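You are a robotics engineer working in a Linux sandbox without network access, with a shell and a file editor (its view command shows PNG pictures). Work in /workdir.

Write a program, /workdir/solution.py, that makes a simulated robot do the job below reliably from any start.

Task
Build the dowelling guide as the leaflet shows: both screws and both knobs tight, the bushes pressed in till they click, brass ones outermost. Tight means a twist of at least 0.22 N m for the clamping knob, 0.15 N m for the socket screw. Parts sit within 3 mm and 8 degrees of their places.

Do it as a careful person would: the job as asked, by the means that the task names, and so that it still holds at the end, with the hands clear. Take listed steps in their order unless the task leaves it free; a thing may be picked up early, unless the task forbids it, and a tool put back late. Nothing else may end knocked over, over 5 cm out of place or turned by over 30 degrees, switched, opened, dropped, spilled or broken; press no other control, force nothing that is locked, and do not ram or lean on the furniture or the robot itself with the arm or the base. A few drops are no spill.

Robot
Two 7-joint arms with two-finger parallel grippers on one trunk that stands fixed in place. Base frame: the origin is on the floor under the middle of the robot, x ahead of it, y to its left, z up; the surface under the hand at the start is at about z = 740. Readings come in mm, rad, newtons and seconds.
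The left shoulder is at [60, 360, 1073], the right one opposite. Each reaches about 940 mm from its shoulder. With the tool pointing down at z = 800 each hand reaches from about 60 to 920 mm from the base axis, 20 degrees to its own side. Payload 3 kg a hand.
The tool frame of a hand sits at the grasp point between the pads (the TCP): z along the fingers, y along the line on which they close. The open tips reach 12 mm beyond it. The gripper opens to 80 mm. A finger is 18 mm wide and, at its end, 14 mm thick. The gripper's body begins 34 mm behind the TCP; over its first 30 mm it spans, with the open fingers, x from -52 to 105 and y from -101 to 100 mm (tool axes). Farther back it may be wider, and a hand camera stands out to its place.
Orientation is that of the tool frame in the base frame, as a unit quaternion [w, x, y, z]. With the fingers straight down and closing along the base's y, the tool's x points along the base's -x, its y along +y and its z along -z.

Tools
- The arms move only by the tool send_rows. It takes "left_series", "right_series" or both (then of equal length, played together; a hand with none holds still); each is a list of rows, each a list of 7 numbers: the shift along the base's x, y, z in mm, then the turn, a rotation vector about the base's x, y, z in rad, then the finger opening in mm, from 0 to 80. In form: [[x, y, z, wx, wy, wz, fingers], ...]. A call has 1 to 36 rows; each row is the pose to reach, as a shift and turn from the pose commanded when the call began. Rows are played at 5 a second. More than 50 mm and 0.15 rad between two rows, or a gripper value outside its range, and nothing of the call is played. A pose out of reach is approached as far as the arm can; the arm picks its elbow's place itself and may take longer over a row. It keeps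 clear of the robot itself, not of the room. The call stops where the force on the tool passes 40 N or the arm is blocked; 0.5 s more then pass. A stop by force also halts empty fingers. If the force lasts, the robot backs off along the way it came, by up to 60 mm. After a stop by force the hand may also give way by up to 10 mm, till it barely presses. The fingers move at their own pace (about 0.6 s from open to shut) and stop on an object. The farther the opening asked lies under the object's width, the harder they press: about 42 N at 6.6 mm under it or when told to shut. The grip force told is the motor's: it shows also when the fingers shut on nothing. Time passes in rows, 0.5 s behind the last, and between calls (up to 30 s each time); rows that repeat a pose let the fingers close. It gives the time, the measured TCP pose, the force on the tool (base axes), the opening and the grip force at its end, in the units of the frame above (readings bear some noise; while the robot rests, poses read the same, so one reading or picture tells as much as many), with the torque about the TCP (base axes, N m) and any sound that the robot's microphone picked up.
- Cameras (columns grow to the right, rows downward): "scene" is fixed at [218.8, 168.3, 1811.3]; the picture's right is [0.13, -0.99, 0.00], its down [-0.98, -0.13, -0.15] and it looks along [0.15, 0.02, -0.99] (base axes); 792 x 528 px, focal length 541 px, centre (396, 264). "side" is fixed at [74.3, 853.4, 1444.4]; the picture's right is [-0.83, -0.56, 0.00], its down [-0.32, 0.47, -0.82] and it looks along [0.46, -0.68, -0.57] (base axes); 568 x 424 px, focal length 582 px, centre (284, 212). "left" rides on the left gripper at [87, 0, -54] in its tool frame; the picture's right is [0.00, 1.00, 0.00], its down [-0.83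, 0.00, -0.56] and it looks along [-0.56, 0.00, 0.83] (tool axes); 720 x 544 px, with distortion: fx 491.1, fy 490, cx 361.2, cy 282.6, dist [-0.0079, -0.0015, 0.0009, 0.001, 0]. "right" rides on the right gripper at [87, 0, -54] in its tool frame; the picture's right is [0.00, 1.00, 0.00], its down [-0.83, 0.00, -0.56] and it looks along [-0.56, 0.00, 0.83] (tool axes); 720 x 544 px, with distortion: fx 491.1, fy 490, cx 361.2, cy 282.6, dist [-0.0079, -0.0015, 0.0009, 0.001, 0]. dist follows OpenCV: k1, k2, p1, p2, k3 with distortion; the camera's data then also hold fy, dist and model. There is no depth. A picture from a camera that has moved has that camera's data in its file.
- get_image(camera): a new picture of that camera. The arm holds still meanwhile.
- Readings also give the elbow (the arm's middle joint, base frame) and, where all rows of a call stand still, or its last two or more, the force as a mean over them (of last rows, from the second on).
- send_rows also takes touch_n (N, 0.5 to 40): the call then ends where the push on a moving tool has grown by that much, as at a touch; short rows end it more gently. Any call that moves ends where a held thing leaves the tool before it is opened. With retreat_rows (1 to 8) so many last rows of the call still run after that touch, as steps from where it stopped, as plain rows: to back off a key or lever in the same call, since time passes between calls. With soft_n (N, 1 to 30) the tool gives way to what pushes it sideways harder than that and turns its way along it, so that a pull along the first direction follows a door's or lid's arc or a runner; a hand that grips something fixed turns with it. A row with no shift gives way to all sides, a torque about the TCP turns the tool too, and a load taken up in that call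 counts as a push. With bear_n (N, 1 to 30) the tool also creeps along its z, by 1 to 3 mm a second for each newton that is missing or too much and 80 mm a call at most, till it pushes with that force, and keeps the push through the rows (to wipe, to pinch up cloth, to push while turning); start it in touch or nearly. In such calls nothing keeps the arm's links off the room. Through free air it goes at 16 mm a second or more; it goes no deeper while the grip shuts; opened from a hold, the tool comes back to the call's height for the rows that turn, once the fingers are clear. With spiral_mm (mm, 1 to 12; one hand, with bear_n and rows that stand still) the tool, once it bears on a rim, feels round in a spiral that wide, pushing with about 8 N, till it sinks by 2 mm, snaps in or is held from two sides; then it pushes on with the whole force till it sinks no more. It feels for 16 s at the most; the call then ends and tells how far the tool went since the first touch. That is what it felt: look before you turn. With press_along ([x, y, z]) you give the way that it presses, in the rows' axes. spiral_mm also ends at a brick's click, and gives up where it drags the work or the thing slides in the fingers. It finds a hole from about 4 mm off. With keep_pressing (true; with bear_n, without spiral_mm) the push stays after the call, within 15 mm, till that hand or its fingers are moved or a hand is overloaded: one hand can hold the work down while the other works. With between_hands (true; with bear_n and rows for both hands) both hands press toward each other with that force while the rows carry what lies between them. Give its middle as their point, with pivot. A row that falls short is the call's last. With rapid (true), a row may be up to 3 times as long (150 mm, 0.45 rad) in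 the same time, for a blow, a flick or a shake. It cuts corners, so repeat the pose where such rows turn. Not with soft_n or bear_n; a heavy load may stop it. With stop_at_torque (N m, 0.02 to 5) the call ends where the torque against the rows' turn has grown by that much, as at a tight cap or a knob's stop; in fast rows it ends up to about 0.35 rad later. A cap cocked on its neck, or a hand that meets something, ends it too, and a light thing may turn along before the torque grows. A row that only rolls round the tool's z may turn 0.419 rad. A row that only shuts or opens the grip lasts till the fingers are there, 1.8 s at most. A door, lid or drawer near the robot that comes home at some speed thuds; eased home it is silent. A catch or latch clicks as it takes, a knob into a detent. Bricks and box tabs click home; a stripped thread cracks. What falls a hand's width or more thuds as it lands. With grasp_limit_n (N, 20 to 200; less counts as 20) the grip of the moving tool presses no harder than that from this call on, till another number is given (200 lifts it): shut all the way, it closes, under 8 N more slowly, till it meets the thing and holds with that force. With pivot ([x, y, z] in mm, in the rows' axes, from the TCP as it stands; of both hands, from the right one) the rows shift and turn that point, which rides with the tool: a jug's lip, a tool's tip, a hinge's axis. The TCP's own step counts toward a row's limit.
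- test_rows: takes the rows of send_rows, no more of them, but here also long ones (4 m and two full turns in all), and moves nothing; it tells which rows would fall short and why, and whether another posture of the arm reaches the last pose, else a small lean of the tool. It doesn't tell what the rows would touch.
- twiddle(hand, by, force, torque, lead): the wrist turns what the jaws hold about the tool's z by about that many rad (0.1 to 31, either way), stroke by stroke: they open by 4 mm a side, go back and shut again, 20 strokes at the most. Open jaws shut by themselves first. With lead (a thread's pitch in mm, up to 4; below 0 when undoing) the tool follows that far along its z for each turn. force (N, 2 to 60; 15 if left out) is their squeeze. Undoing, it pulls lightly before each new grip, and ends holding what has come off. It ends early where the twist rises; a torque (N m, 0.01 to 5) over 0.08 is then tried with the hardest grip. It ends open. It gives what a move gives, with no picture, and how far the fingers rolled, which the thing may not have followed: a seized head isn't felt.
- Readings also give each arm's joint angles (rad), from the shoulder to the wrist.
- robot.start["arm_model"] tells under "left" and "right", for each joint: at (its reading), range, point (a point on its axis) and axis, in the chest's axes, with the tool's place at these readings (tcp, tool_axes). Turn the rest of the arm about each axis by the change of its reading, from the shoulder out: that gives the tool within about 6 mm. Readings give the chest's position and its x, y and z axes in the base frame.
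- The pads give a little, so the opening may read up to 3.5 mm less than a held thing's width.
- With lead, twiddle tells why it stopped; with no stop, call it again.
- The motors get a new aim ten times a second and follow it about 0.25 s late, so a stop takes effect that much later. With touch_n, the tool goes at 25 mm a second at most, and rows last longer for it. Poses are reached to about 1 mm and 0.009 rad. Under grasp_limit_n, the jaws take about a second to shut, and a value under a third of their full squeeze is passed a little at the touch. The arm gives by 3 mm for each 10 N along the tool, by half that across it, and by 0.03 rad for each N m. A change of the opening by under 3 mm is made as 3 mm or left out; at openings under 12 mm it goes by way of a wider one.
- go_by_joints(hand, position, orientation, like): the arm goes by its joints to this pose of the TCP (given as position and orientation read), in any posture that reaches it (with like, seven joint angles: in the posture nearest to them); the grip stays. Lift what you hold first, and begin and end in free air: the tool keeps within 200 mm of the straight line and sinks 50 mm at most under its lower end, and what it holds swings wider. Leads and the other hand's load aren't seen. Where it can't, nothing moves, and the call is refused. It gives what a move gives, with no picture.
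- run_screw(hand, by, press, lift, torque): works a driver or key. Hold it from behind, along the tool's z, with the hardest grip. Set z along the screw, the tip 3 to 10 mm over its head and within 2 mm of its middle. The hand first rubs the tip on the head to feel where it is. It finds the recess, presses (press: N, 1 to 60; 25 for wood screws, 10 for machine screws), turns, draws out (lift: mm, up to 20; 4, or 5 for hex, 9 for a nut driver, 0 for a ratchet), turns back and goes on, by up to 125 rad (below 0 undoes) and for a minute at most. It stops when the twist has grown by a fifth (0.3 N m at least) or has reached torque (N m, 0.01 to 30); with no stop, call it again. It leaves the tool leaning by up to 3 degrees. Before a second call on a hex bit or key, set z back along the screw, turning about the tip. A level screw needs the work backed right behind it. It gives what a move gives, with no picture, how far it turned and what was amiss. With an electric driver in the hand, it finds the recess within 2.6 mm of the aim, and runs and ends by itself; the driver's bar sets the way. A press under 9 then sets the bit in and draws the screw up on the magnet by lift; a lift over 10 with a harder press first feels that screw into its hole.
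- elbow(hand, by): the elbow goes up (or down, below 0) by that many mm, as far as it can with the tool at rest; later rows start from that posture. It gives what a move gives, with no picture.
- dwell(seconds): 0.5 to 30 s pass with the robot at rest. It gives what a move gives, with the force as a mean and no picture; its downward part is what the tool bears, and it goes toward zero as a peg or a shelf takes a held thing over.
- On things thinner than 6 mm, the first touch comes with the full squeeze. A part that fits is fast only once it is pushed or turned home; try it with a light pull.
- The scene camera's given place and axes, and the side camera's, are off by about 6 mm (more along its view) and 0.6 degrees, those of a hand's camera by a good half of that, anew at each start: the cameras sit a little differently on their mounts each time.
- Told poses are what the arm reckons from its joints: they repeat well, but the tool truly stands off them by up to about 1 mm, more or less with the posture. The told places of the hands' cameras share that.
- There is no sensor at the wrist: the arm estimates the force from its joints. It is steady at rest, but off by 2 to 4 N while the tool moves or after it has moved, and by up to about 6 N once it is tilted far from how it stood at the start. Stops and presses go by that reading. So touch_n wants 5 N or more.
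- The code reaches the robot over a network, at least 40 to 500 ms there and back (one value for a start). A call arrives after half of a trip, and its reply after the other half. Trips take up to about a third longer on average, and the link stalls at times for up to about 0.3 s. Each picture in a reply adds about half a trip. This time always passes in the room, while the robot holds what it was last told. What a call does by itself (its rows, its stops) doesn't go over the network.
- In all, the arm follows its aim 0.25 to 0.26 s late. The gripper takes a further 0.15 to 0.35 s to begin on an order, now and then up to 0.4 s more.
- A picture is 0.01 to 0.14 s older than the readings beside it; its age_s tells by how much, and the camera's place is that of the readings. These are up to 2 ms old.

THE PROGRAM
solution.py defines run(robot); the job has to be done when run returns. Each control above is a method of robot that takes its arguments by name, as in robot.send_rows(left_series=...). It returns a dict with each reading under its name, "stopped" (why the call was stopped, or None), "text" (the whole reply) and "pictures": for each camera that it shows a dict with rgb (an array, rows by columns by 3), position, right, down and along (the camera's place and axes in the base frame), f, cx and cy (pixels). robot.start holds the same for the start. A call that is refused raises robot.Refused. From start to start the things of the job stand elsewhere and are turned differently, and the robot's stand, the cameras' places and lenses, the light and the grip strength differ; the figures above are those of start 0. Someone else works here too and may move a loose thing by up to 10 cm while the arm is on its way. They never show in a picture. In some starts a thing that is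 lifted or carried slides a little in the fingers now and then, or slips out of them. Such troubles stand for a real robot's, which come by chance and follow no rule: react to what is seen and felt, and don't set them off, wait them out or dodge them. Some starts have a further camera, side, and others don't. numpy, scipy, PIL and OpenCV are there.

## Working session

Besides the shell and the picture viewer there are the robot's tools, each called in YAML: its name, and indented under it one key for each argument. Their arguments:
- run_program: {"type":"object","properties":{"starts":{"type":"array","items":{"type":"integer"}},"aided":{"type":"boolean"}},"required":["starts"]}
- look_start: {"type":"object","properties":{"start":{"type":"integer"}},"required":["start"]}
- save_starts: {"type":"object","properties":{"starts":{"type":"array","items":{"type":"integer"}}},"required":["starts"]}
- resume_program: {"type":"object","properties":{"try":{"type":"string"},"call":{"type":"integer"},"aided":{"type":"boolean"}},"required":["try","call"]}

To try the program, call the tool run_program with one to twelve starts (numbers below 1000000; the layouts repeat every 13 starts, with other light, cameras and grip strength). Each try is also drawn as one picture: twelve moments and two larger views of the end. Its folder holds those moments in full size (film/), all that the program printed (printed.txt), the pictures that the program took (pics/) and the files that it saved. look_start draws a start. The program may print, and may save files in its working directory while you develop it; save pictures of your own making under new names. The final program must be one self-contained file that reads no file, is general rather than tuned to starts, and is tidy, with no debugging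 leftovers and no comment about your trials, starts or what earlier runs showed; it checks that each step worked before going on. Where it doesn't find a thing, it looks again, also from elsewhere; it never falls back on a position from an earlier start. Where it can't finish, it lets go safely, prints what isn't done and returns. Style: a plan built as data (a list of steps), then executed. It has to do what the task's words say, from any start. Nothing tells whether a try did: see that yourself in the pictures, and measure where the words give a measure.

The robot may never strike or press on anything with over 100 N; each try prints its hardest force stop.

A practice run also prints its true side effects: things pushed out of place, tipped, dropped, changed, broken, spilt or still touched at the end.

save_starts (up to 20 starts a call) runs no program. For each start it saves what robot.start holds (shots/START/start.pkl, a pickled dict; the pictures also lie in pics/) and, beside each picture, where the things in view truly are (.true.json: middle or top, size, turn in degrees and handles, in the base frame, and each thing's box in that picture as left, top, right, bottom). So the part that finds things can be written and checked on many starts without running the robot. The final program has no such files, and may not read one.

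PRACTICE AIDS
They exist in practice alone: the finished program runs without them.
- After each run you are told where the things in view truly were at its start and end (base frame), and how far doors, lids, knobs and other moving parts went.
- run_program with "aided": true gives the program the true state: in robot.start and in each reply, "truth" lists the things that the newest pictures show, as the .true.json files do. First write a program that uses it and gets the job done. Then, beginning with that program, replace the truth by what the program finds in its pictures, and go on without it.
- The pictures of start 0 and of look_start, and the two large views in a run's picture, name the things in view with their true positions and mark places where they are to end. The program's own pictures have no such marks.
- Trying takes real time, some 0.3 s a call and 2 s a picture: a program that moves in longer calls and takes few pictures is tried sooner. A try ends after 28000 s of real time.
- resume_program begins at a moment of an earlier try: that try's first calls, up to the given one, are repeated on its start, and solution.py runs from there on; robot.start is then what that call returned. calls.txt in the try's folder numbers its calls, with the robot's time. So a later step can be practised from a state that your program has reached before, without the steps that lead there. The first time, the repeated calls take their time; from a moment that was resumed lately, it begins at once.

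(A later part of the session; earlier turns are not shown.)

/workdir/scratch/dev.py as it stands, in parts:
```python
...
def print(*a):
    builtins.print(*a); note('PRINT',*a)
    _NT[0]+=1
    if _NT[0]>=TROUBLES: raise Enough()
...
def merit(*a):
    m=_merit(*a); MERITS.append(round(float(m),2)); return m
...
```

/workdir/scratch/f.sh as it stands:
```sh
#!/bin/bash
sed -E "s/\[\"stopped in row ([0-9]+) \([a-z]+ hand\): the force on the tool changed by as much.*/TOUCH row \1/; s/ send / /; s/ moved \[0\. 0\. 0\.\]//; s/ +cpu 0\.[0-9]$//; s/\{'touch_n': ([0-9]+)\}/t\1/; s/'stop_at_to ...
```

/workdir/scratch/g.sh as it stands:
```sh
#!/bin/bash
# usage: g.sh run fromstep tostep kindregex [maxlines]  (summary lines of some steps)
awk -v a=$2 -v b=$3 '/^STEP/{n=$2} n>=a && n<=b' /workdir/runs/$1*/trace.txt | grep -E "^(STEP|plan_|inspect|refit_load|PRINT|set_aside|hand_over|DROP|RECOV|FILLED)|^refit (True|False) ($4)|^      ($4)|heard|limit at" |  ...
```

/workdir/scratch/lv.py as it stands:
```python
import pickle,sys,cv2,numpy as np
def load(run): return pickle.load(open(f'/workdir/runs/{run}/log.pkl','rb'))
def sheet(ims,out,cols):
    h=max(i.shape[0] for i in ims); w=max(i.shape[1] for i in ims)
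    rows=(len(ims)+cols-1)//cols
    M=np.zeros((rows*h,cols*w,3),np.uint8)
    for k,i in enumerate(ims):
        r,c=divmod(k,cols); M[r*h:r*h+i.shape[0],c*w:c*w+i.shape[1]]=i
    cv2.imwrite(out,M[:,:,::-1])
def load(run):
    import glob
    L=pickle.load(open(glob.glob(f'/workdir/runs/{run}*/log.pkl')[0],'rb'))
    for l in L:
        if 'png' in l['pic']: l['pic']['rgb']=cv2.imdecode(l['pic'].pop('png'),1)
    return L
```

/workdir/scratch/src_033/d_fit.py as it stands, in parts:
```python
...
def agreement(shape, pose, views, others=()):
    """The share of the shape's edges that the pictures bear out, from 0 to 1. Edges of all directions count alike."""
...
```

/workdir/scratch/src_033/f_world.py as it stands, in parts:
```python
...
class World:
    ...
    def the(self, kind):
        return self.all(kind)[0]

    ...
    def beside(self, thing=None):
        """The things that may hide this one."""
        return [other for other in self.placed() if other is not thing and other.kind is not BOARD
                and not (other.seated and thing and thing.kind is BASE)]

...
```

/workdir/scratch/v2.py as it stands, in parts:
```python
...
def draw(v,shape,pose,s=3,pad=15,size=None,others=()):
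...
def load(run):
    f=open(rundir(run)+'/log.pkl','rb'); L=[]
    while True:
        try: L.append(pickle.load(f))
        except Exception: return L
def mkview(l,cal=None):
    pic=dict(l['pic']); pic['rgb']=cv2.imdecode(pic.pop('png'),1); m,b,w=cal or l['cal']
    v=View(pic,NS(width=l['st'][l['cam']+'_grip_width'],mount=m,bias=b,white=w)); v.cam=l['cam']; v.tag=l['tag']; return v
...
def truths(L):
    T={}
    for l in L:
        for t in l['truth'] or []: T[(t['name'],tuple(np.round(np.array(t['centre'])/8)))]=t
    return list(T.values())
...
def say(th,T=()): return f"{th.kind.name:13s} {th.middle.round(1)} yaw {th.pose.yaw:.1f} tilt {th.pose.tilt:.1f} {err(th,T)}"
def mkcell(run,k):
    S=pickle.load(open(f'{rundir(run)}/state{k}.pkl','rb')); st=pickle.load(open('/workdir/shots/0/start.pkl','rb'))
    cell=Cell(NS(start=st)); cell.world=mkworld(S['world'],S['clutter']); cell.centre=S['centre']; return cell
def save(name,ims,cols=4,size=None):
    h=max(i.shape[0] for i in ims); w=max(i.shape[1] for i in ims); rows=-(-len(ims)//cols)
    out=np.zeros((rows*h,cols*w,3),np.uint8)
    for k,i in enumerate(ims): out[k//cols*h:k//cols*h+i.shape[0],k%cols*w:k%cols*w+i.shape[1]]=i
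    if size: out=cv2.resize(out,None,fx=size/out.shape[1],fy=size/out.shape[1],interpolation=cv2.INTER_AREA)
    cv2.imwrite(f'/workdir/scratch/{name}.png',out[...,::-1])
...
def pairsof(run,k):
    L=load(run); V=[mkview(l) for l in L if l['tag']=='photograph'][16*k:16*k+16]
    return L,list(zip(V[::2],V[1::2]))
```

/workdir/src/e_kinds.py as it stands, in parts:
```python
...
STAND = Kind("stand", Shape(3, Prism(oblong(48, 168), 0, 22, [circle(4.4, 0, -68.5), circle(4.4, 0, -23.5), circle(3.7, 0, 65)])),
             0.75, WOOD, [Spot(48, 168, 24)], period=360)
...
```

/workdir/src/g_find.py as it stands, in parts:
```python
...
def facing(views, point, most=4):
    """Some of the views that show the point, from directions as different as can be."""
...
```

```bash
cd /workdir && cat src/h_hand.py src/i_grasp.py
```

```text
# ---------------------------------------------------------------- hands

DOWN = np.diag([-1.0, 1.0, -1.0])   # fingers down, camera on the robot's side
TIP, PAD, PALM = 12.0, -6.5, -34.5  # along the tool's z: the finger tips, the pads' rear edge, the gripper's body


class Trouble(Exception):
    """A step did not go as planned."""


class OutOfReach(Trouble):
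    """The arm cannot make a planned move. Nothing has been upset."""


def upright(yaw):
    return turn(Z, yaw) @ DOWN


def tool_yaw(pose):
    R = pose.R @ DOWN
    return heading((R[0, 0] + R[1, 1], R[1, 0] - R[0, 1]))


def backed(pose, distance):
    return pose.shifted(-distance * pose.axis)


def viewpoint(target, distance, yaw, lean):
    """The tool pose from which the hand camera shows the target a little above its picture's middle."""
    R = turn(Z, yaw) @ turn(Y, lean) @ DOWN
    return Pose(target - R @ CAMERA(distance * unit([0, -0.1, 1])), R)


class Hand:
    """One arm with its gripper and camera. `load` is the thing that it holds, `grasp` its pose in the tool frame."""

    def __init__(self, robot, readings, name):
        self.robot, self.readings, self.name = robot, readings, name
        self.side = 1 if name == "left" else -1
        self.shoulder = np.add(readings["chest position"], robot.start["arm_model"][name]["point"][0])
        self.mount, self.bias, self.white = np.zeros(6), np.zeros(3), np.array([0.11, 0.23])
        self.opening = min(self.width, 80.0)
        self.load, self.grasp, self.load_width = None, None, 0.0
        self.home = Pose((440, 470 * self.side, 1040), DOWN)
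        self.barred = []        # poses that the arm has turned out not to reach in this step
        self.clicked = False    # whether the part in work has been heard to click

    @property
    def pose(self):
        w, x, y, z = self.readings[self.name + "_orientation"]
        return Pose(self.readings[self.name + "_position"] + self.bias, Rotation.from_quat([x, y, z, w]).as_matrix())

    @property
    def width(self):
        return float(self.readings[self.name + "_grip_width"])

    @property
    def wound_up(self):
        return np.abs(self.readings[self.name + "_joint angles"])[[0, 2, 4]].max() > 0.8

    @property
    def twist(self):
        return float(self.readings[self.name + "_torque"][2])

    @property
    def push(self):
        return float(self.readings[self.name + "_force"][2])

    def posture(self, pose):
        """The arm at a pose, its elbow up: the wrist's distance from the shoulder, how far the tool is bent down from
        the forearm and aside (degrees), and the yaw at which the last joint stands in the middle of its range."""
        axis, flange = pose.axis, pose.p - 207 * pose.axis - self.shoulder
        forearm = flange * (1, 1, 0)
        for _ in range(2):
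            wrist = flange - 88 * unit(forearm - (forearm @ axis) * axis)
            reach, outward = np.linalg.norm(wrist), unit(wrist * (1, 1, 0))
            dip = np.arccos(np.clip((reach ** 2 + 47600) / (786 * reach), -1, 1)) - np.arcsin(wrist[2] / reach) + 0.21
            forearm, inward = np.cos(dip) * outward - np.sin(dip) * Z, -np.sin(dip) * outward - np.cos(dip) * Z
        down, aside = np.degrees([np.arctan2(axis @ inward, axis @ forearm), np.arcsin(axis[:2] @ (-outward[1], outward[0]))])
        offset = forearm - (forearm @ axis) * axis
        return reach, down, aside, heading(offset + offset[2] / (1 - axis[2]) * axis) - 45 * self.side

    def mid_yaw(self, place):
        return self.posture(Pose(place, DOWN))[3]

    def yaw(self, pose):
        """The pose's yaw, counted the way that the wrist winds."""
        middle = self.posture(pose)[3]
        return middle + wrap(tool_yaw(pose) - middle)

    def effort(self, pose):
        """A cost for how near the pose is to the arm's limits."""
        reach, down, aside, middle = self.posture(pose)
        bend, wound = np.hypot(max(down, 0), aside), abs(wrap(tool_yaw(pose) - middle))
        barred = any(near(pose, other, 50, 15) for other in self.barred)
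        if barred or not 235 < reach < 690 or down < -12 and abs(aside) < 52 or wound > 148:
            return np.inf
        return (0.02 * max(0, reach - 470) + 0.1 * max(0, 290 - reach) + 0.15 * np.clip(30 - down, 0, 50) + 0.8 * max(0, 15 - bend)
                + 4 * (wound / 148) ** 4)

    def between(self, a, b, step):
        """Poses from a to b, turning the way that the wrist allows."""
        lean_a, lean_b = (rotvec(swing(-Z, pose.axis)) for pose in (a, b))
        yaw_a, yaw_b = self.yaw(a), self.yaw(b)
        if np.linalg.norm(rotvec(b.R @ a.R.T)) < 0.3:
            yaw_b = yaw_a + wrap(yaw_b - yaw_a)
        sweep = np.linalg.norm(lean_b - lean_a) + abs(np.radians(yaw_b - yaw_a))
        count = max(1, int(np.ceil(max(np.linalg.norm(b.p - a.p) / step, sweep / 0.135))))
        return [Pose(a.p + t * (b.p - a.p), rot(lean_a + t * (lean_b - lean_a)) @ upright(yaw_a + t * (yaw_b - yaw_a)))
                for t in np.arange(1, count + 1) / count]

    def path(self, legs):
        """Each leg is a pose and the length of the rows towards it."""
        starts = [self.pose] + [pose for pose, _ in legs]
        return [pose for start, leg in zip(starts, legs) if not near(start, leg[0], 0.5, 0.3)
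                for pose in self.between(start, *leg)] + starts[-1:]

    def reaches(self, legs):
        poses = self.path(legs)
        rows = self.rows(poses[::-1][::1 + len(poses) // 36][::-1])
        return "fall short" not in self.call("test_rows", **{self.name + "_series": rows})["text"]

    def rows(self, poses):
        """The poses as shifts and turns from here. Turns run on past half a circle."""
        now, rows, last = self.pose, [], np.zeros(3)
        for pose in poses:
            short = rotvec(pose.R @ now.R.T)
            last = min((short, short - 2 * np.pi * unit(short)), key=lambda vector: np.linalg.norm(vector - last))
            rows.append([float(v) for v in (*(pose.p - now.p), *last, self.opening)])
        return rows

    def call(self, control, **arguments):
        """Use a control of the robot; what the hand holds goes along."""
        try:
            reply = getattr(self.robot, control)(**arguments)
        except self.robot.Refused as refusal:
            raise Trouble(f"{control} was refused: {refusal}") from None
        self.readings.update(reply)
        heard = reply["text"].partition("heard:")[2].partition("\n")[0]
        self.clicked |= "snap" in heard or "click" in heard
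        if self.load:
            self.load.pose = self.pose @ self.grasp
            if "left the tool" in reply["text"] or self.width < 0.5 * self.load_width:
                lost, self.load = self.load, None
                raise Trouble(f"the {lost.kind.name} slipped out of the {self.name} hand")
        return reply

    def play(self, poses, **options):
        """Send the poses as rows. Tells why they ended early, if they did."""
        while poses:
            reply = self.call("send_rows", **{self.name + "_series": self.rows(poses[:36])}, **options)
            poses = poses[36:]
            if reply["stopped"] or "out of reach" in reply["text"]:
                return reply["stopped"] or "out of reach"
        return None

    def go(self, *legs):
        """Move through free air."""
        goal = legs[-1][0]
        for _ in range(2):
            stop = self.play(self.path(legs))
            if stop:
                break
            if near(self.pose, goal, 2, 1.2):
                return
            legs = [(goal, 8)]
        raise Trouble(f"the {self.name} hand did not get to its place: {stop or 'it stays off its aim'}")

    def feel(self, goal, force=7, step=5):
        """Move slowly to the goal, or till something pushes back twice. Tells whether something did."""
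        for _ in range(2):
            if not self.play(self.between(self.pose, goal, step) + [goal], touch_n=force):
                return False
        return True

    def fingers(self, opening, squeeze=200):
        self.opening = float(np.clip(opening, 0, 80))
        self.play([self.pose], grasp_limit_n=squeeze)

    def unwind(self):
        """Go home by the joints, into a posture that leaves them all much room."""
        self.call("go_by_joints", hand=self.name, position=(self.home.p - self.bias).tolist(), orientation=[0, 0, 1, 0],
                  like=[0, -0.4, 0, 2.6, 0, 0.95, -0.3])

    def as_obstacle(self):
        fingers = (Prism(oblong(20, 18, 0, side * (self.width / 2 + 9)), PALM, TIP + 1) for side in (1, -1))
        return Thing(replace(BOARD, shape=Shape(8, *fingers)), self.pose)

    def look(self):
        return View(self.call("get_image", camera=self.name)["pictures"][self.name], self)


# ---------------------------------------------------------------- choosing how to hold things

BODY = np.array([((-25, -101, -46), (25, 101, PALM)), ((-32, -103, -110), (32, 103, -46)), ((-53, -18, -86), (-28, 18, -44)),
                 ((30, -17, -72), (106, 17, -41)), ((-52, -52, -250), (52, 52, -110))], float)     # boxes in the tool frame
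ROOMS = ((0, 12, 4, 8), (3, 8, 2.5, 6), (7, 5, 1.5, 5), (20, 5, 1.5, 1))    # cost, the jaws' play, margins of fingers and body


def finger_boxes(width, opening):
    """The room that the fingers pass through between that width and that opening."""
    return np.array([np.sort([(-half, side * width / 2, rear), (half, side * (opening / 2 + thickness), front)], axis=0)
                     for side in (1, -1)
                     for half, thickness, rear, front in ((9, 14, -8, TIP), (9.7, 19, -20, -8), (10.5, 26, PALM, -20))])


def box_skins(boxes, spacing):
    """Points on the boxes' sides and front faces."""
    skins = []
    for low, high in boxes:
        points = lattice(*(np.linspace(a, b, 2 + int((b - a) / step)) for a, b, step in zip(low, high, spacing))).reshape(-1, 3)
        skins.append(points[(points[:, :2] == low[:2]).any(1) | (points == high).any(1)])
    return np.vstack(skins)


def box_distance(points, boxes):
    beyond = np.maximum(boxes[:, None, 0] - points, points - boxes[:, None, 1])
    return float(np.linalg.norm(np.maximum(beyond, 0), axis=2).min())


BODY_SKIN = box_skins(BODY, (10, 10, 22))


@cache
def finger_skin(width, opening):
    return box_skins(finger_boxes(width, opening), (3.1, 3.1, 6.5))


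def has_room(relief, R, places, width, opening, margin, body_margin, sparse=1):
    """For each of the TCP's places: whether the fingers and the gripper's body stay clear of the relief."""
    fingers, body = (places[..., None, :] + skin[::sparse] @ R.T for skin in (finger_skin(width, opening), BODY_SKIN))
    return (relief.gap(fingers, margin) > 0.6) & (relief.gap(body, body_margin) > 0.7 * body_margin)


def roomiest(relief, tool, width, extra=0):
    """How far the fingers can open round a thing of that width, and a cost for how tight that is."""
    for cost, play, *margins in ROOMS:
        if has_room(relief, tool.R, tool.p, width, width + play + extra, *margins):
            return cost, width + play + extra
    return np.inf, None


@dataclass(frozen=True, eq=False)
class Holds:
    """The ways to take a grip from one direction: the tool's rotation and its places, in the frame of the grip, whose
    x is the line on which the jaws close. Each place has a cost, and a way by which the fingers had better sink."""
    grip: Grip
    frames: list
    R: np.ndarray
    places: np.ndarray
    costs: np.ndarray
    sinks: np.ndarray


@cache
def holds(kind):
    found = []
    for grip in kind.grips:
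        middle = (grip.low + grip.high) / 2 * Z
        turns = [turn(Z, side) for side in grip.sides] or [turn(Y, 90), turn(Y, -90)]
        frames = [Pose(middle + slide * Y, R) for slide in sorted(grip.slides, key=abs) for R in turns]
        height = grip.high - grip.low if grip.sides else grip.span
        patch = lattice([0], np.linspace(-0.5, 0.5, 9) * grip.span, np.linspace(-0.5, 0.5, 21) * height).reshape(-1, 3)
        for swivel in np.arange(0, 360, 7.5):
            R = turn(X, swivel) @ np.column_stack([Y, X, -Z])
            touch, skin = patch @ R, frames[0].inv()(kind.shape.skin[::3]) @ R
            wide = skin[np.abs(skin[:, 1]) > grip.width / 2 + 1]
            options = []
            for u, depth in lattice(np.arange(-12.5, 13, 2.5), np.arange(1.3, 25)).reshape(-1, 2):
                v = TIP - depth - touch[:, 2].min()
                x, z = touch[:, 0] + u, touch[:, 2] + v
                on = (np.abs(x) <= 9) & (z >= PAD) & (z <= TIP)
                free = v + min(wide[np.abs(wide[:, 0] + u) < 10.8, 2].min(initial=99) - TIP - 1.5,
                               skin[np.abs(skin[:, 0] + u) < 30, 2].min() - PALM - 4)
                if on.mean() >= 0.14 and free >= 0:
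                    bite, spare = TIP - z[on].mean(), skin[:, 2].max() + v - TIP
                    cost = (8 * (1 - on.mean()) + 0.4 * abs(x[on].mean()) + 0.1 * abs(u) + 0.8 * max(0, 3 - spare)
                            + 1.5 * max(0, 5 - bite) + 4 * max(0, 3 - bite) + 25 * (bite < 1.5 and not grip.thin)
                            + 0.1 * abs(bite - 8))
                    options.append((-R @ (u, 0, v), cost, np.clip(5 - bite, 0, free)))
            if options:
                found.append(Holds(grip, frames, R, *map(np.array, zip(*sorted(options, key=lambda option: option[1])))))
    return found


@dataclass
class Move:
    """A hand's pose for taking or putting a thing, its opening there, and a cost for how awkward that is.
    `held` is the tool's pose in the thing's frame while the fingers are shut on it, `width` apart.
    In taking, they go `sink` mm further if the ground lets them."""
    cost: float = np.inf
    hand: Hand = None
    tool: Pose = None
    held: Pose = None
    opening: float = None
    width: float = None
    sink: float = 0.0


def droop(frame):
    """A cost for holding a long thing off its middle. Held by its very end, it may turn out of the fingers."""
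    return 0.1 * abs(frame.p[1]) + 60 * (abs(frame.p[1]) > 50)


def cheapest(moves):
    return min(moves, key=lambda move: move.cost, default=Move())


def picking(relief, hands, thing, wanted, onward, shunned, bound):
    """The best way to take a thing with a wanted tool rotation (in the thing's frame) at a cost under the bound.
    onward(hand, tool in the thing's frame, width) is the cost of going on from there."""
    options, best, known, least = [], Move(bound), {}, 0
    for group in holds(thing.kind):
        for frame in group.frames:
            local = frame.R @ group.R
            if not wanted(local) or (thing.pose.R @ local)[2, 2] > -0.5:
                continue
            for skew in (0, -8, 8, -16, 16):
                tool = Pose(thing.pose(frame.p), thing.pose.R @ local @ turn(X, skew))
                lean = 180 - tool.tilt
                cost = 0.15 * lean + 0.35 * abs(skew) + droop(frame) + 6 * sum(angle(tool.R[:, 1], y) < 20 for y in shunned)
                options += [(cost + hand.effort(tool), hand, group, frame, tool, skew) for hand in hands if lean < 48]
    for cost, hand, group, frame, tool, skew in sorted(options, key=lambda option: option[0] + option[2].costs[0]):
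        if cost + group.costs[0] + least >= best.cost:
            break
        width, extra = group.grip.width, abs(skew) // 2
        places = tool.p + group.places @ group.R @ tool.R.T
        for k in np.flatnonzero(has_room(relief, tool.R, places, width, width + 5 + extra, 1.5, 1, sparse=7)):
            if cost + group.costs[k] + least >= best.cost:
                break
            key, place = (hand, group, k, frame.p[1], skew * group.grip.thin), Pose(places[k], tool.R)
            if cost + group.costs[k] + known.get(key, least) < best.cost:
                tightness, opening = roomiest(relief, place, width, extra)
                held = thing.pose.inv() @ place if group.grip.thin else frame @ Pose(group.places[k], group.R)
                if tightness < np.inf and key not in known:
                    known[key] = onward(hand, held, width)
                if (total := cost + group.costs[k] + tightness + known.get(key, 0)) < best.cost:
                    best, least = Move(total, hand, place, held, opening, width, group.sinks[k]), min(known.values())
    return best


def putting(relief, hand, goals, held, width, most_lean):
    """The best of the goals for a thing in whose frame the tool stands at `held`."""
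    tools = [(0.3 * (180 - tool.tilt) + hand.effort(tool), tool) for tool in (goal @ held for goal in goals)
             if 180 - tool.tilt <= most_lean]
    best = Move()
    for cost, tool in sorted(tools, key=lambda entry: entry[0]):
        if cost < best.cost:
            tightness, opening = roomiest(relief, tool, width)
            best = cheapest([best, Move(cost + tightness, hand, tool, held, opening, width)])
    return best


def hands_apart(given, given_width, taken, taken_width):
    """Whether two hands, at these poses, can come to a thing and leave it without touching each other."""
    fingers, boxes = finger_skin(taken_width, taken_width + 10), finger_boxes(given_width, given_width + 10)
    if box_distance((given.inv() @ taken)(fingers[::9]), boxes) < 2:
        return False
    for come, leave in ((0, 0), (15, 0), (0, 15), (40, 0), (0, 40), (80, 0), (0, 80)):
        local = backed(given, leave).inv() @ backed(taken, come)
        if (box_distance(local(fingers), boxes) < 2 or box_distance(local(fingers[::3]), BODY) < 6
                or box_distance(local(BODY_SKIN), np.vstack([boxes, BODY])) < 8):
            return False
    return True


@cache
def meeting(giver, taker, relative, barred):
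    """A cost and the giver's pose for passing a thing on. `relative` is the taker's rotation vector in the giver's
    frame; the answer holds as long as the same poses are barred."""
    place, relative, options = (440, 0, 975), rot(relative), [(np.inf, None)]
    spread = np.radians(angle(Z, relative @ Z) / 2)
    for swivel in (0, -18, 18, -32, 32):
        across, down = turn(Z, swivel) @ Y * np.sin(spread) * giver.side, -Z * np.cos(spread)
        start = swing(Z, down - across)
        for pose in (Pose(place, start @ turn(Z, roll)) for roll in range(0, 360, 10)):
            if angle(pose.R @ relative @ Z, down + across) < 12 and (effort := giver.effort(pose)) < np.inf:
                options.append((0.1 * abs(swivel) + effort + taker.effort(pose @ Pose(R=relative)), pose))
    return min(options, key=lambda option: option[0])


def passing(giver, given, width, takes):
    """The first of the other hand's takes that can be done, with its pose in the air."""
    for take in takes:
        if angle(given.axis, take.held.axis) > 72:
            relative = given.inv() @ take.held
            cost, air = meeting(giver, take.hand, tuple(rotvec(relative.R).round(2)), (*giver.barred, *take.hand.barred))
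            if air and hands_apart(given, width, take.held, take.width):
                return replace(take, cost=take.cost + cost, tool=air @ relative)
    return Move()


def straight_takes(relief, hand, kind, goals):
    """The ways for a hand to hold a thing along its axis such that it can put it at one of the goals."""
    takes = []
    for group in holds(kind):
        if abs(group.R[2, 2]) > 0.999 and group.grip.sides:
            for place, cost in zip(group.places, group.costs):
                tool, width = Pose(place, group.R), group.grip.width
                if abs(place[1]) < 1 and putting(relief, hand, goals, group.frames[0] @ tool, width, 2).tool:
                    takes += [Move(cost + droop(frame), hand, None, frame @ tool, width + 10, width)
                              for frame in group.frames[::1 if kind.period else 2]]
    return sorted(takes, key=lambda take: take.cost)


def tip_presses(hands, spot):
    """Costs, hands and poses in which the lowest part of the shut finger tips is at the spot."""
    presses, leans = [], [np.eye(3)] + [turn(turn(Z, way) @ X, lean) for lean in (12, 26) for way in range(0, 360, 45)]
    for R in (upright(yaw) @ lean for yaw in range(0, 360, 15) for lean in leans):
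        ticks = [[-half * np.sign(rise)] if abs(rise) > 0.02 else [0, -0.6 * half, 0.6 * half] for rise, half in zip(R[2], (8, 13))]
        for x, y in lattice(*ticks).reshape(-1, 2):
            tool = Pose(spot - R @ (x, y, TIP), R)
            presses += [(0.3 * (180 - tool.tilt) + 0.3 * np.hypot(x, y) + hand.effort(tool), hand, tool) for hand in hands]
    return [press for press in presses if press[0] < np.inf]


def drags(fixed, relief, hands, thing):
    """Ways to slide a thing along with the finger tips on its top: a cost, the hand, its first pose and the shift.
    The thing keeps off the fixed relief, the hand off the whole one."""
    skin, steps = thing.pose(thing.shape.skin), np.arange(0, 101, 4)
    tops = skin[skin[:, 2] > skin[:, 2].max() - 0.8]

    def tightness(tool, shifts=0):
        rooms = (cost for cost, _, *margins in ROOMS if has_room(relief, tool.R, tool.p + shifts, 0, 0, *margins, sparse=2).all())
        return next(rooms, np.inf)

    @cache
    def presses(*spot):
        found = [(cost + tightness(tool), cost, hand, tool) for cost, hand, tool in tip_presses(hands, spot)]
        return sorted((press for press in found if press[0] < np.inf), key=lambda press: press[0])[:150]

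    for way in (turn(Z, yaw) @ X for yaw in range(0, 360, 10)):
        gaps = np.array([np.percentile(skin[::5, 2] - fixed.at(skin[::5] + step * way, 1), 1) for step in steps])
        free = steps[np.logical_and.accumulate((gaps > min(gaps[:2].max(), 0) - 1.5) & (gaps < max(gaps[0], 0) + 2))]
        spot = np.round(tops[tops @ way > (tops @ way).max() - 24].mean(0))
        for length in (length for length in (free.max(initial=0), 0.55 * free.max(initial=0)) if length > 12):
            best = (np.inf,)
            for least, cost, hand, tool in presses(*spot):
                if least < best[0] and (cost := cost + tightness(tool, np.linspace(0, length, 12)[:, None] * way)) < best[0]:
                    best = cost, hand, tool
            if best[1:]:
                yield best[0] + 0.05 * length, *best[1:], length * way
```

```bash
cd /workdir && cat > scratch/x6.py <<'E'
exec(open('/workdir/scratch/v2.py').read())
run='035_start102'
L,pairs=pairsof(run,3); cell=mkcell(run,3); w=cell.world
V=[v for p in pairs for v in p]
st=w.the(STAND); print(say(st)); vs=facing(V,st.middle); o=w.beside(st)
print(merit(STAND,st.pose,vs,o), [round(agreement(STAND.shape,st.pose,[v],o),2) for v in vs])
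print([t for t in truths(L[-20:]) if 'stand' in t['name']])
save('o',[draw(v,STAND.shape,st.pose,size=420,pad=40,others=o) for v in vs],2)
E
timeout 300 python3 scratch/x6.py; sed -n 296,330p runs/035_start102/trace.txt | cut -c1-220
```

```text
stand         [ 516.4 -125.3  763. ] yaw -90.0 tilt 0.0 
0.01412551747990742 [0.13, 0.21, 0.09, 0.13]
[]
   #218 303.0 send l 3  p[416.1, 230.8, 1020.8] F[-0.5, 0.9, -0.7] T0.11 w19.8 
   #219 pic 86 left photograph
   #221 323.2 send l 7  p[439.3, 470.0, 1040.8] F[1.4, 0.5, -0.5] T-0.08 w19.8 
   #223 329.6 send r 28  p[350.8, 47.9, 876.2] F[1.3, -0.6, -1.9] T0.03 w30.0 
   #224 pic 87 right inspect
   #226 333.1 send r 12  p[353.5, 53.3, 876.2] F[3.7, 0.0, 1.2] T-0.07 w30.0 
   #227 pic 88 right inspect
   #229 337.9 send r 19  p[359.8, 49.0, 876.2] F[2.7, 0.6, -0.4] T-0.02 w30.0 
   #230 pic 89 right inspect
inspect False stand [355.   49.2 763. ] yaw -76.6 tilt 0.0  moved [0. 0. 0.] [0.23, 0.23, 0.21, 0.23, 0.23, 0.21] cpu 1.7
survey 
      work board [440.1  64.6 746. ] yaw 180.0 tilt 0.0 
      base [480.9  64.7 788. ] yaw 0.0 tilt 0.0 err[-0.1 -0.3 -0. ] yaw -90.0 tilt 0
      washer rest [520.3 249.8 759. ] yaw -89.9 tilt 0.0 
      guide plate [382.2  64.7 757. ] yaw -180.0 tilt 0.0 err[ 0.2 -0.3  0. ] yaw -90.0 tilt 0
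      stop bar [589.8  46.9 761. ] yaw -19.9 tilt 0.0 err[-0.2 -0.1 -0. ] yaw 70.0 tilt 0
      knob [ 305.2 -157.5  765. ] yaw 28.8 tilt 0.0 err[ 0.2 -0.5  0. ] yaw -31.0 tilt 0
      knob [346.2 296.6 765. ] yaw 14.2 tilt 0.0 err[ 0.2 -0.4  0. ] yaw 134.0 tilt 0
      brass bush [568.9 206.9 761.9] yaw -0.7 tilt 0.0 err[-0.1 -0.1 -0.1] yaw 21.0 tilt 0
      washer [548.  249.7 767. ] yaw -3.4 tilt 0.0 err[ 0.  -0.3 -0. ] yaw -90.0 tilt 0
      steel bush [512.8 201.5 761.9] yaw 0.1 tilt 0.0 err[-0.2 -0.5 -0.1] yaw 28.0 tilt 0
      steel bush [ 383.7 -115.1  761. ] yaw -1.2 tilt 4.5 err[ 0.7 -0.1 -1. ] yaw -98.0 tilt 0
      socket screw [565.5 -55.5 756. ] yaw 69.3 tilt 81.3 err[ 0.5 -0.5 -1. ] yaw -51.0 tilt 82
      socket screw [ 250.3 -125.6  746.7] yaw -51.0 tilt 73.5 err[ 0.3 -0.6 -0.3] yaw 147.0 tilt 75
      spacer [261.5 -65.6 756.9] yaw 31.8 tilt 22.8 err[ 0.5 -0.6 -1.1] yaw -63.0 tilt 23
      spacer [252.2  49.7 753.2] yaw 38.2 tilt 8.0 err[ 0.2 -0.3 -0.8] yaw -141.0 tilt 8
      brass bush [262.3 326.7 750.1] yaw 90.9 tilt 74.4 err[ 0.3 -0.3  1.1] yaw 7.0 tilt 73
      washer [400.6 235.8 752.8] yaw 29.8 tilt 0.2 err[-0.4 -0.2 -0.2] yaw -44.0 tilt 0
      hex key [445.2  75.9 843.8] yaw -165.3 tilt 18.9 err[ 0.2  0.9 -1.2] yaw -76.0 tilt 19  [0.23, 0.23, 0.21, 0.23, 0.23, 0.21] cpu 19.7
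Traceback (most recent call last):
  File "solution.py", line 2263, in run
    try: _run(SPY)
         ~~~~^^^^^
  File "solution.py", line 2146, in run
    if not attempt(cell, *step):
```

View /workdir/scratch/o.png

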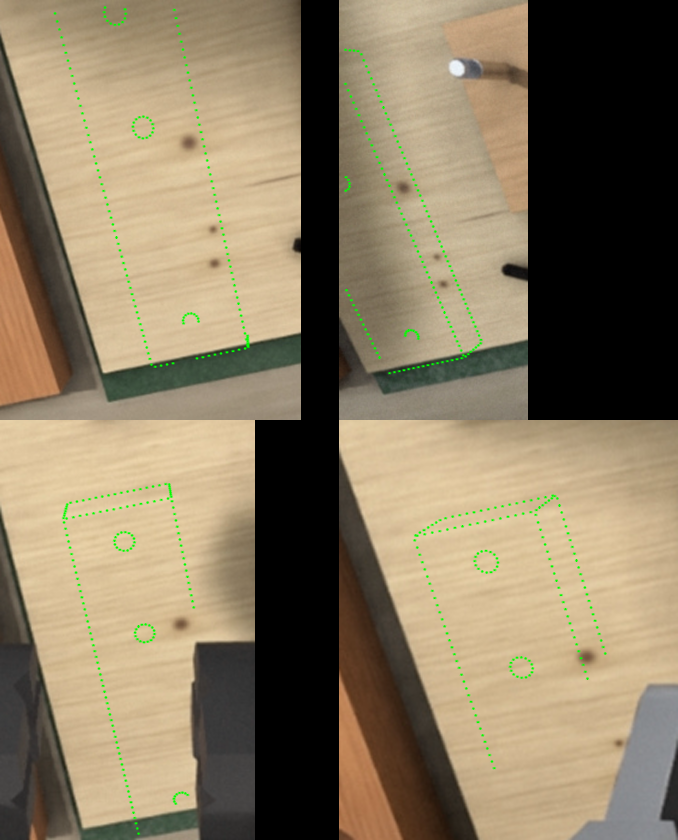

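```bash
cd /workdir && ls runs/035_start102 runs/035_start102/film; sed -n 240,268p runs/035_start102/trace.txt | cut -c1-260; cat > scratch/x6.py <<'E'
exec(open('/workdir/scratch/v2.py').read())
run='035_start102'
L=load(run)
for k,l in enumerate(L):
    for t in l['truth'] or []:
        if 'stand' in t['name'] and k>58: print(k,l['tag'],t['centre'],t['yaw'],t['tilt'])
ks=[k for k,l in enumerate(L) if 184<=l['n']<=196]
print([(k,L[k]['tag'],L[k]['n']) for k in range(60,74)])
save('o',[mkview(L[k]).rgb for k in (68,69,70,71,72,74)],3,1300)
E
timeout 300 python3 scratch/x6.py
```

```text
runs/035_start102:
calls.txt
film
film.png
log.pkl
pics
printed.txt
solution.py
state1.pkl
state2.pkl
state3.pkl
trace.txt

runs/035_start102/film:
00_0s.png
01_19s.png
02_43s.png
03_59s.png
04_92s.png
05_112s.png
06_141s.png
07_169s.png
08_205s.png
09_242s.png
10_301s.png
11_338s.png
STEP 3 drop hex key call 164 t 229.0 real 307
plan_pick cost 3.5 right p[ 590.4 -125.5  858.6] lean 5 yaw 90 held[  0.    0.  104.7] psi 0 w 16 o 28 moved [0. 0. 0.]  cpu 0.1
   #166 236.2 send l 8  p[439.7, 469.8, 1039.6] F[0.6, 0.1, -0.8] T0.12 w19.8 
   #168 241.8 send r 24  p[586.0, -124.0, 968.1] F[2.5, -0.5, -0.2] T0.0 w30.0 
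   #169 pic 66 right inspect
   #171 246.0 send r 15  p[592.0, -121.9, 968.1] F[1.5, -2.7, -0.8] T-0.05 w30.0 
   #172 pic 67 right inspect
   #174 250.1 send r 15  p[594.0, -127.0, 967.9] F[0.6, 0.5, -1.0] T0.05 w30.0 
   #175 pic 68 right inspect
inspect True hex key [ 586.3 -125.3  809.7] yaw 0.1 tilt 4.7 err[ 0.3 -0.3 -0.3] yaw -90.0 tilt 5 moved [-0.1 -0.  -0.4] [1.25] cpu 0.5
plan_pick cost 3.6 right p[ 590.3 -125.3  858.2] lean 5 yaw 90 held[  0.    0.  104.7] psi 0 w 16 o 28 moved [0. 0. 0.]  cpu 0.1
   #177 254.7 send r 17  p[594.7, -124.8, 899.9] F[-0.7, 1.9, 0.9] T0.05 w27.1 
   #178 pic 69 right approach
refit True hex key [ 586.3 -125.5  809.6] yaw 0.1 tilt 4.8 err[ 0.3 -0.5 -0.4] yaw -90.0 tilt 5 moved [-0.  -0.1 -0. ] [1.17] cpu 0.0
   #179 256.2 send r 3  p[592.8, -125.9, 887.6] F[0.1, 0.0, 0.1] T0.03 w27.1 
   #180 258.3 send r 7 {'touch_n': 7} p[591.2, -124.6, 857.7] F[2.1, 1.1, -0.3] T0.08 w27.1 
   #181 259.5 send r 1  p[591.2, -124.5, 857.7] F[1.7, 1.3, -0.4] T0.08 w15.8 
   #182 261.8 send r 8  p[593.1, -124.7, 908.1] F[0.8, 0.1, -2.7] T0.12 w15.8 
   #183 pic 70 right pick
refit_load hex key [ 589.3 -125.5  860.3] yaw 0.4 tilt 4.6 err[ 0.3 -0.5  0.3] yaw -90.0 tilt 5 grasp [ 0.5 -0.4 48. ] rot 0.0  [0.75, 0.51, 0.71, 0.44, 0.26, 0.31] cpu 0.2
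plan_put cost 0.3 right p[ 581.  -124.8  859. ] lean 0 yaw 90 held[ -0.4   0.5 104. ] psi 0 w 17 o 29   cpu 0.0
   #184 264.9 send r 9  p[469.9, 79.1, 956.1] F[1.1, 0.8, -1.5] T0.03 w15.8 
DROP hex key [466.1  77.5 908.3] yaw 15.4 tilt 4.9 err[ 0.1 -0.5  0.3] yaw -75.0 tilt 5
   #185 266.0 send r 1  p[470.0, 78.9, 956.1] F[1.1, -0.9, -1.2] T-0.02 w26.1 
PRINT drop hex key: test drop
   #187 270.5 send r 18  p[440.3, -470.3, 1040.1] F[1.0, -0.6, -1.3] T0.04 w26.1 
   #188 274.1 send l 14  p[439.4, 469.9, 1040.7] F[1.5, 1.0, -1.4] T0.22 w19.8 
   #189 pic 71 right photograph
   #190 275.6 send l 3  p[439.7, 469.4, 1039.7] F[1.2, 2.3, 0.4] T0.13 w19.8 
[(60, 'photograph', 154), (61, 'photograph', 156), (62, 'photograph', 158), (63, 'photograph', 160), (64, 'photograph', 162), (65, 'photograph', 164), (66, 'inspect', 169), (67, 'inspect', 172), (68, 'inspect', 175), (69, 'approach', 178), (70, 'pick', 183), (71, 'photograph', 189), (72, 'photograph', 191), (73, 'photograph', 193)]
```

View /workdir/scratch/o.png

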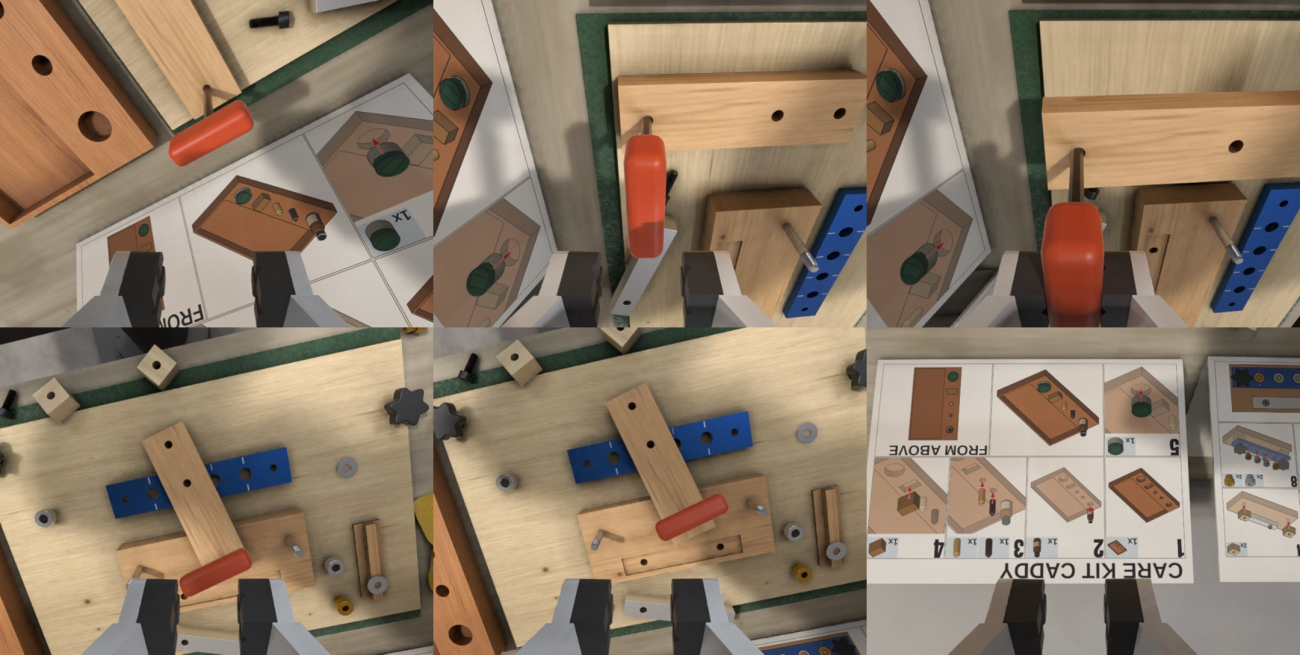

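```bash
cd /workdir && scratch/g.sh 035_start104 2 9 "hex|stand" 50; cat > scratch/x6.py <<'E'
exec(open('/workdir/scratch/v2.py').read())
run='035_start104'
L=load(run)
T=[(k,t) for k,l in enumerate(L) for t in l['truth'] or [] if 'key' in t['name']]
print(T[-1])
ph=[k for k,l in enumerate(L) if l['tag']=='photograph']
print(len(ph)); ks=ph[-16:]
save('o',[mkview(L[k]).rgb for k in (ks[0],ks[4],ks[6],ks[8],ks[12],ks[14])],3,1300)
E
timeout 300 python3 scratch/x6.py
```

```text
STEP 2 drop hex key call 117 t 186.7 real 247
plan_pick cost 3.3 right p[582.  -75.2 857.8] lean 0 yaw 90 held[  0.    0.  104.7] psi 0 w 16 o 28  cpu 1.1
refit True hex key [581.4 -74.6 809.1] yaw 0.1 tilt 0.3 err[-0.6  0.4 -0.9] yaw -90.0 tilt 0 moved [-0.4  0.7 -0. ] [1.17]
refit_load hex key [581.9 -74.3 859. ] yaw 0.5 tilt 0.5 err[-0.1  0.7 -1. ] yaw -90.0 tilt 0 grasp [-0.  -0.4 47.7] rot 0.1  [1.33]
plan_put cost 0.7 right p[580.5 -75.2 858.7] lean 0 yaw 90 held[ -0.5  -0.  103.7] psi 0 w 17 o 29
DROP hex key [581.9 -74.3 859. ] yaw 0.5 tilt 0.5 err[-0.1  0.7 -1. ] yaw -90.0 tilt 0
PRINT drop hex key: test drop
      stand [515.9 -75.3 763. ] yaw -89.9 tilt 0.0 
      hex key [582.2 -76.5 809.7] yaw 0.3 tilt 1.7   [0.53, 1.0, 0.99, 1.26, 1.26, 1.26] cpu 4.7
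FILLED
STEP 3 drop hex key call 163 t 250.7 real 310
plan_pick cost 3.5 right p[583.  -77.8 858.4] lean 2 yaw 90 held[  0.    0.  104.7] psi 0 w 16 o 28
inspect True hex key [582.1 -76.2 809.9] yaw 0.3 tilt 1.8 err[-0.9 -0.2 -0.1] yaw -90.0 tilt 2 moved [-0.1  0.3  0.1] [1.3]
plan_pick cost 3.5 right p[583.  -77.5 858.5] lean 2 yaw 90 held[  0.    0.  104.7] psi 0 w 16 o 28
refit True hex key [582.6 -76.2 809.8] yaw 0.5 tilt 1.7 err[-0.4 -0.2 -0.2] yaw -90.0 tilt 2 moved [ 0.4 -0.  -0.1] [1.23]
refit_load hex key [583.4 -76.7 859.2] yaw 0.4 tilt 1.8 err[-0.6  0.3 -0.8] yaw -90.0 tilt 2 grasp [-0.2 -0.  49. ] rot 0.3  [1.34]
plan_put cost 0.8 right p[580.7 -75.3 860. ] lean 0 yaw 90 held[ -0.3  -0.1 105. ] psi 0 w 17 o 29
DROP hex key [528.3 112.  915. ] yaw 21.1 tilt 1.8 err[-0.7 -0.   0. ] yaw -69.0 tilt 2
PRINT drop hex key: test drop
inspect False hex key [686.5 209.7 790. ] yaw 157.4 tilt 128.9 err[ 6.5 84.7 22. ] yaw 75.0 tilt 90 [0.01, 0.01, 0.02, 0.26, 0.28, 0.31] cpu 5.1
inspect False hex key [675.8 127.  774.1] yaw -147.0 tilt 119.8 err[-4.2  2.   6.1] yaw 75.0 tilt 90 [0.21, 0.02, 0.32, 0.48, 0.46, 0.4] cpu 5.1
inspect False hex key [677.3 124.1 771.4] yaw 139.0 tilt 67.4 err[-2.7 -0.9  3.4] yaw 75.0 tilt 90 [0.17, 0.14, 0.14, 0.3, 0.3, 0.43] cpu 4.7
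      stand [515.9 -75.3 763. ] yaw -89.9 tilt 0.0 
inspect False hex key [580.9 -75.2 810. ] yaw 0.1 tilt 0.0  [0.01, 0.01, 0.05, 0.01, 0.01, 0.01] cpu 4.6
inspect False hex key [682.6 203.7 789.7] yaw 140.2 tilt 134.6 err[ 2.6 78.7 21.7] yaw 75.0 tilt 90 [0.06, 0.09, 0.08, 0.36, 0.24, 0.31] cpu 4.8
inspect False hex key [676.5 121.8 772.5] yaw 147.1 tilt 67.0 err[-3.5 -3.2  4.5] yaw 75.0 tilt 90 [0.15, 0.14, 0.19, 0.31, 0.47, 0.44] cpu 4.7
inspect False hex key [674.7 225.8 791.3] yaw -157.9 tilt 60.0 err[ -5.3 100.8  23.3] yaw 75.0 tilt 90 [0.0, 0.0, 0.01, 0.12, 0.06, 0.1] cpu 4.8
inspect False hex key [676.2 123.1 772.5] yaw 137.8 tilt 61.1 err[-3.8 -1.9  4.5] yaw 75.0 tilt 90 [0.2, 0.24, 0.2, 0.39, 0.18, 0.27] cpu 4.7
inspect False hex key [677.7 208.2 795.1] yaw 155.1 tilt 132.3 err[-2.3 83.2 27.1] yaw 75.0 tilt 90 [0.06, 0.07, 0.05, 0.24, 0.18, 0.18] cpu 4.9
inspect False hex key [675.6 129.3 776.8] yaw -167.5 tilt 116.0 err[-4.4  4.3  8.8] yaw 75.0 tilt 90 [0.04, 0.04, 0.04, 0.4, 0.46, 0.47] cpu 4.8
inspect False hex key [674.2 128.3 778.1] yaw -168.7 tilt 115.0 err[-5.8  3.3 10.1] yaw 75.0 tilt 90 [0.05, 0.09, 0.05, 0.45, 0.42, 0.49] cpu 4.9
inspect False hex key [686.  215.4 788.3] yaw 160.7 tilt 119.3 err[ 6.  90.4 20.3] yaw 75.0 tilt 90 [0.01, 0.01, 0.01, 0.34, 0.35, 0.3] cpu 5.0
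inspect False hex key [692.7 211.1 782. ] yaw -24.6 tilt 77.7 err[12.7 86.1 14. ] yaw 75.0 tilt 90 [0.2, 0.15, 0.23, 0.26, 0.33, 0.26] cpu 5.2
PRINT drop hex key: not to be found: hex key
inspect False hex key [674.1 129.1 777.7] yaw -158.6 tilt 118.6 err[-5.9  4.1  9.7] yaw 75.0 tilt 90 [0.02, 0.02, 0.03, 0.51, 0.49, 0.47] cpu 4.5
inspect False hex key [677.5 124.  771.3] yaw 138.9 tilt 67.5 err[-2.5 -1.   3.3] yaw 75.0 tilt 90 [0.17, 0.13, 0.15, 0.32, 0.42, 0.4] cpu 4.4
inspect False hex key [686.  209.3 789.8] yaw 153.2 tilt 130.9 err[ 6.  84.3 21.8] yaw 75.0 tilt 90 [0.01, 0.01, 0.01, 0.35, 0.27, 0.33] cpu 4.9
      stand [515.9 -75.3 763. ] yaw -89.9 tilt 0.0 
inspect False hex key [580.9 -75.2 810. ] yaw 0.1 tilt 0.0  [0.08, 0.06, 0.04, 0.01, 0.01, 0.01] cpu 4.1
inspect False hex key [683.  204.3 788.4] yaw 140.2 tilt 133.7 err[ 3.  79.3 20.4] yaw 75.0 tilt 90 [0.01, 0.06, 0.01, 0.34, 0.28, 0.35] cpu 4.4
inspect False hex key [674.6 122.1 775.5] yaw 139.1 tilt 64.8 err[-5.4 -2.9  7.5] yaw 75.0 tilt 90 [0.15, 0.21, 0.23, 0.41, 0.38, 0.14] cpu 4.4
inspect False hex key [676.8 227.8 787.7] yaw -166.6 tilt 64.8 err[ -3.2 102.8  19.7] yaw 75.0 tilt 90 [0.01, 0.0, 0.0, 0.12, 0.02, 0.19] cpu 4.3
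inspect False hex key [669.9 207.7 820.1] yaw -176.0 tilt 139.1 err[-10.1  82.7  52.1] yaw 75.0 tilt 90 [0.2, 0.17, 0.16, 0.09, 0.11, 0.04] cpu 4.3
inspect False hex key [664.4 107.5 791.3] yaw 147.6 tilt 34.3 err[-15.6 -17.5  23.3] yaw 75.0 tilt 90 [0.03, 0.06, 0.06, 0.11, 0.12, 0.11] cpu 4.2
inspect False hex key [678.  137.1 783.3] yaw 148.4 tilt 41.2 err[-2.  12.1 15.3] yaw 75.0 tilt 90 [0.1, 0.1, 0.15, 0.15, 0.23, 0.23] cpu 4.5
inspect False hex key [678.5 213.7 792.3] yaw 173.2 tilt 101.2 err[-1.5 88.7 24.3] yaw 75.0 tilt 90 [0.19, 0.08, 0.08, 0.52, 0.43, 0.33] cpu 4.2
inspect False hex key [688.6 217.3 787.3] yaw 158.0 tilt 118.8 err[ 8.6 92.3 19.3] yaw 75.0 tilt 90 [0.01, 0.01, 0.01, 0.4, 0.36, 0.37] cpu 4.6
inspect False hex key [676.7 219.2 791.9] yaw -144.4 tilt 61.8 err[-3.3 94.2 23.9] yaw 75.0 tilt 90 [0.01, 0.01, 0.01, 0.03, 0.04, 0.09] cpu 4.6
PRINT drop hex key: not to be found: hex key
inspect False hex key [675.  128.3 776.8] yaw -169.5 tilt 115.3 err[-5.   3.3  8.8] yaw 75.0 tilt 90 [0.1, 0.05, 0.28, 0.45, 0.51, 0.52] cpu 4.5
(623, {'name': 't-handle hex key', 'centre': [680.0, 125.0, 768.0], 'size': [56.0, 16.0, 112.0], 'yaw': 75.0, 'tilt': 90, 'foot_top_z': [740.0, 796.0]})
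400
```

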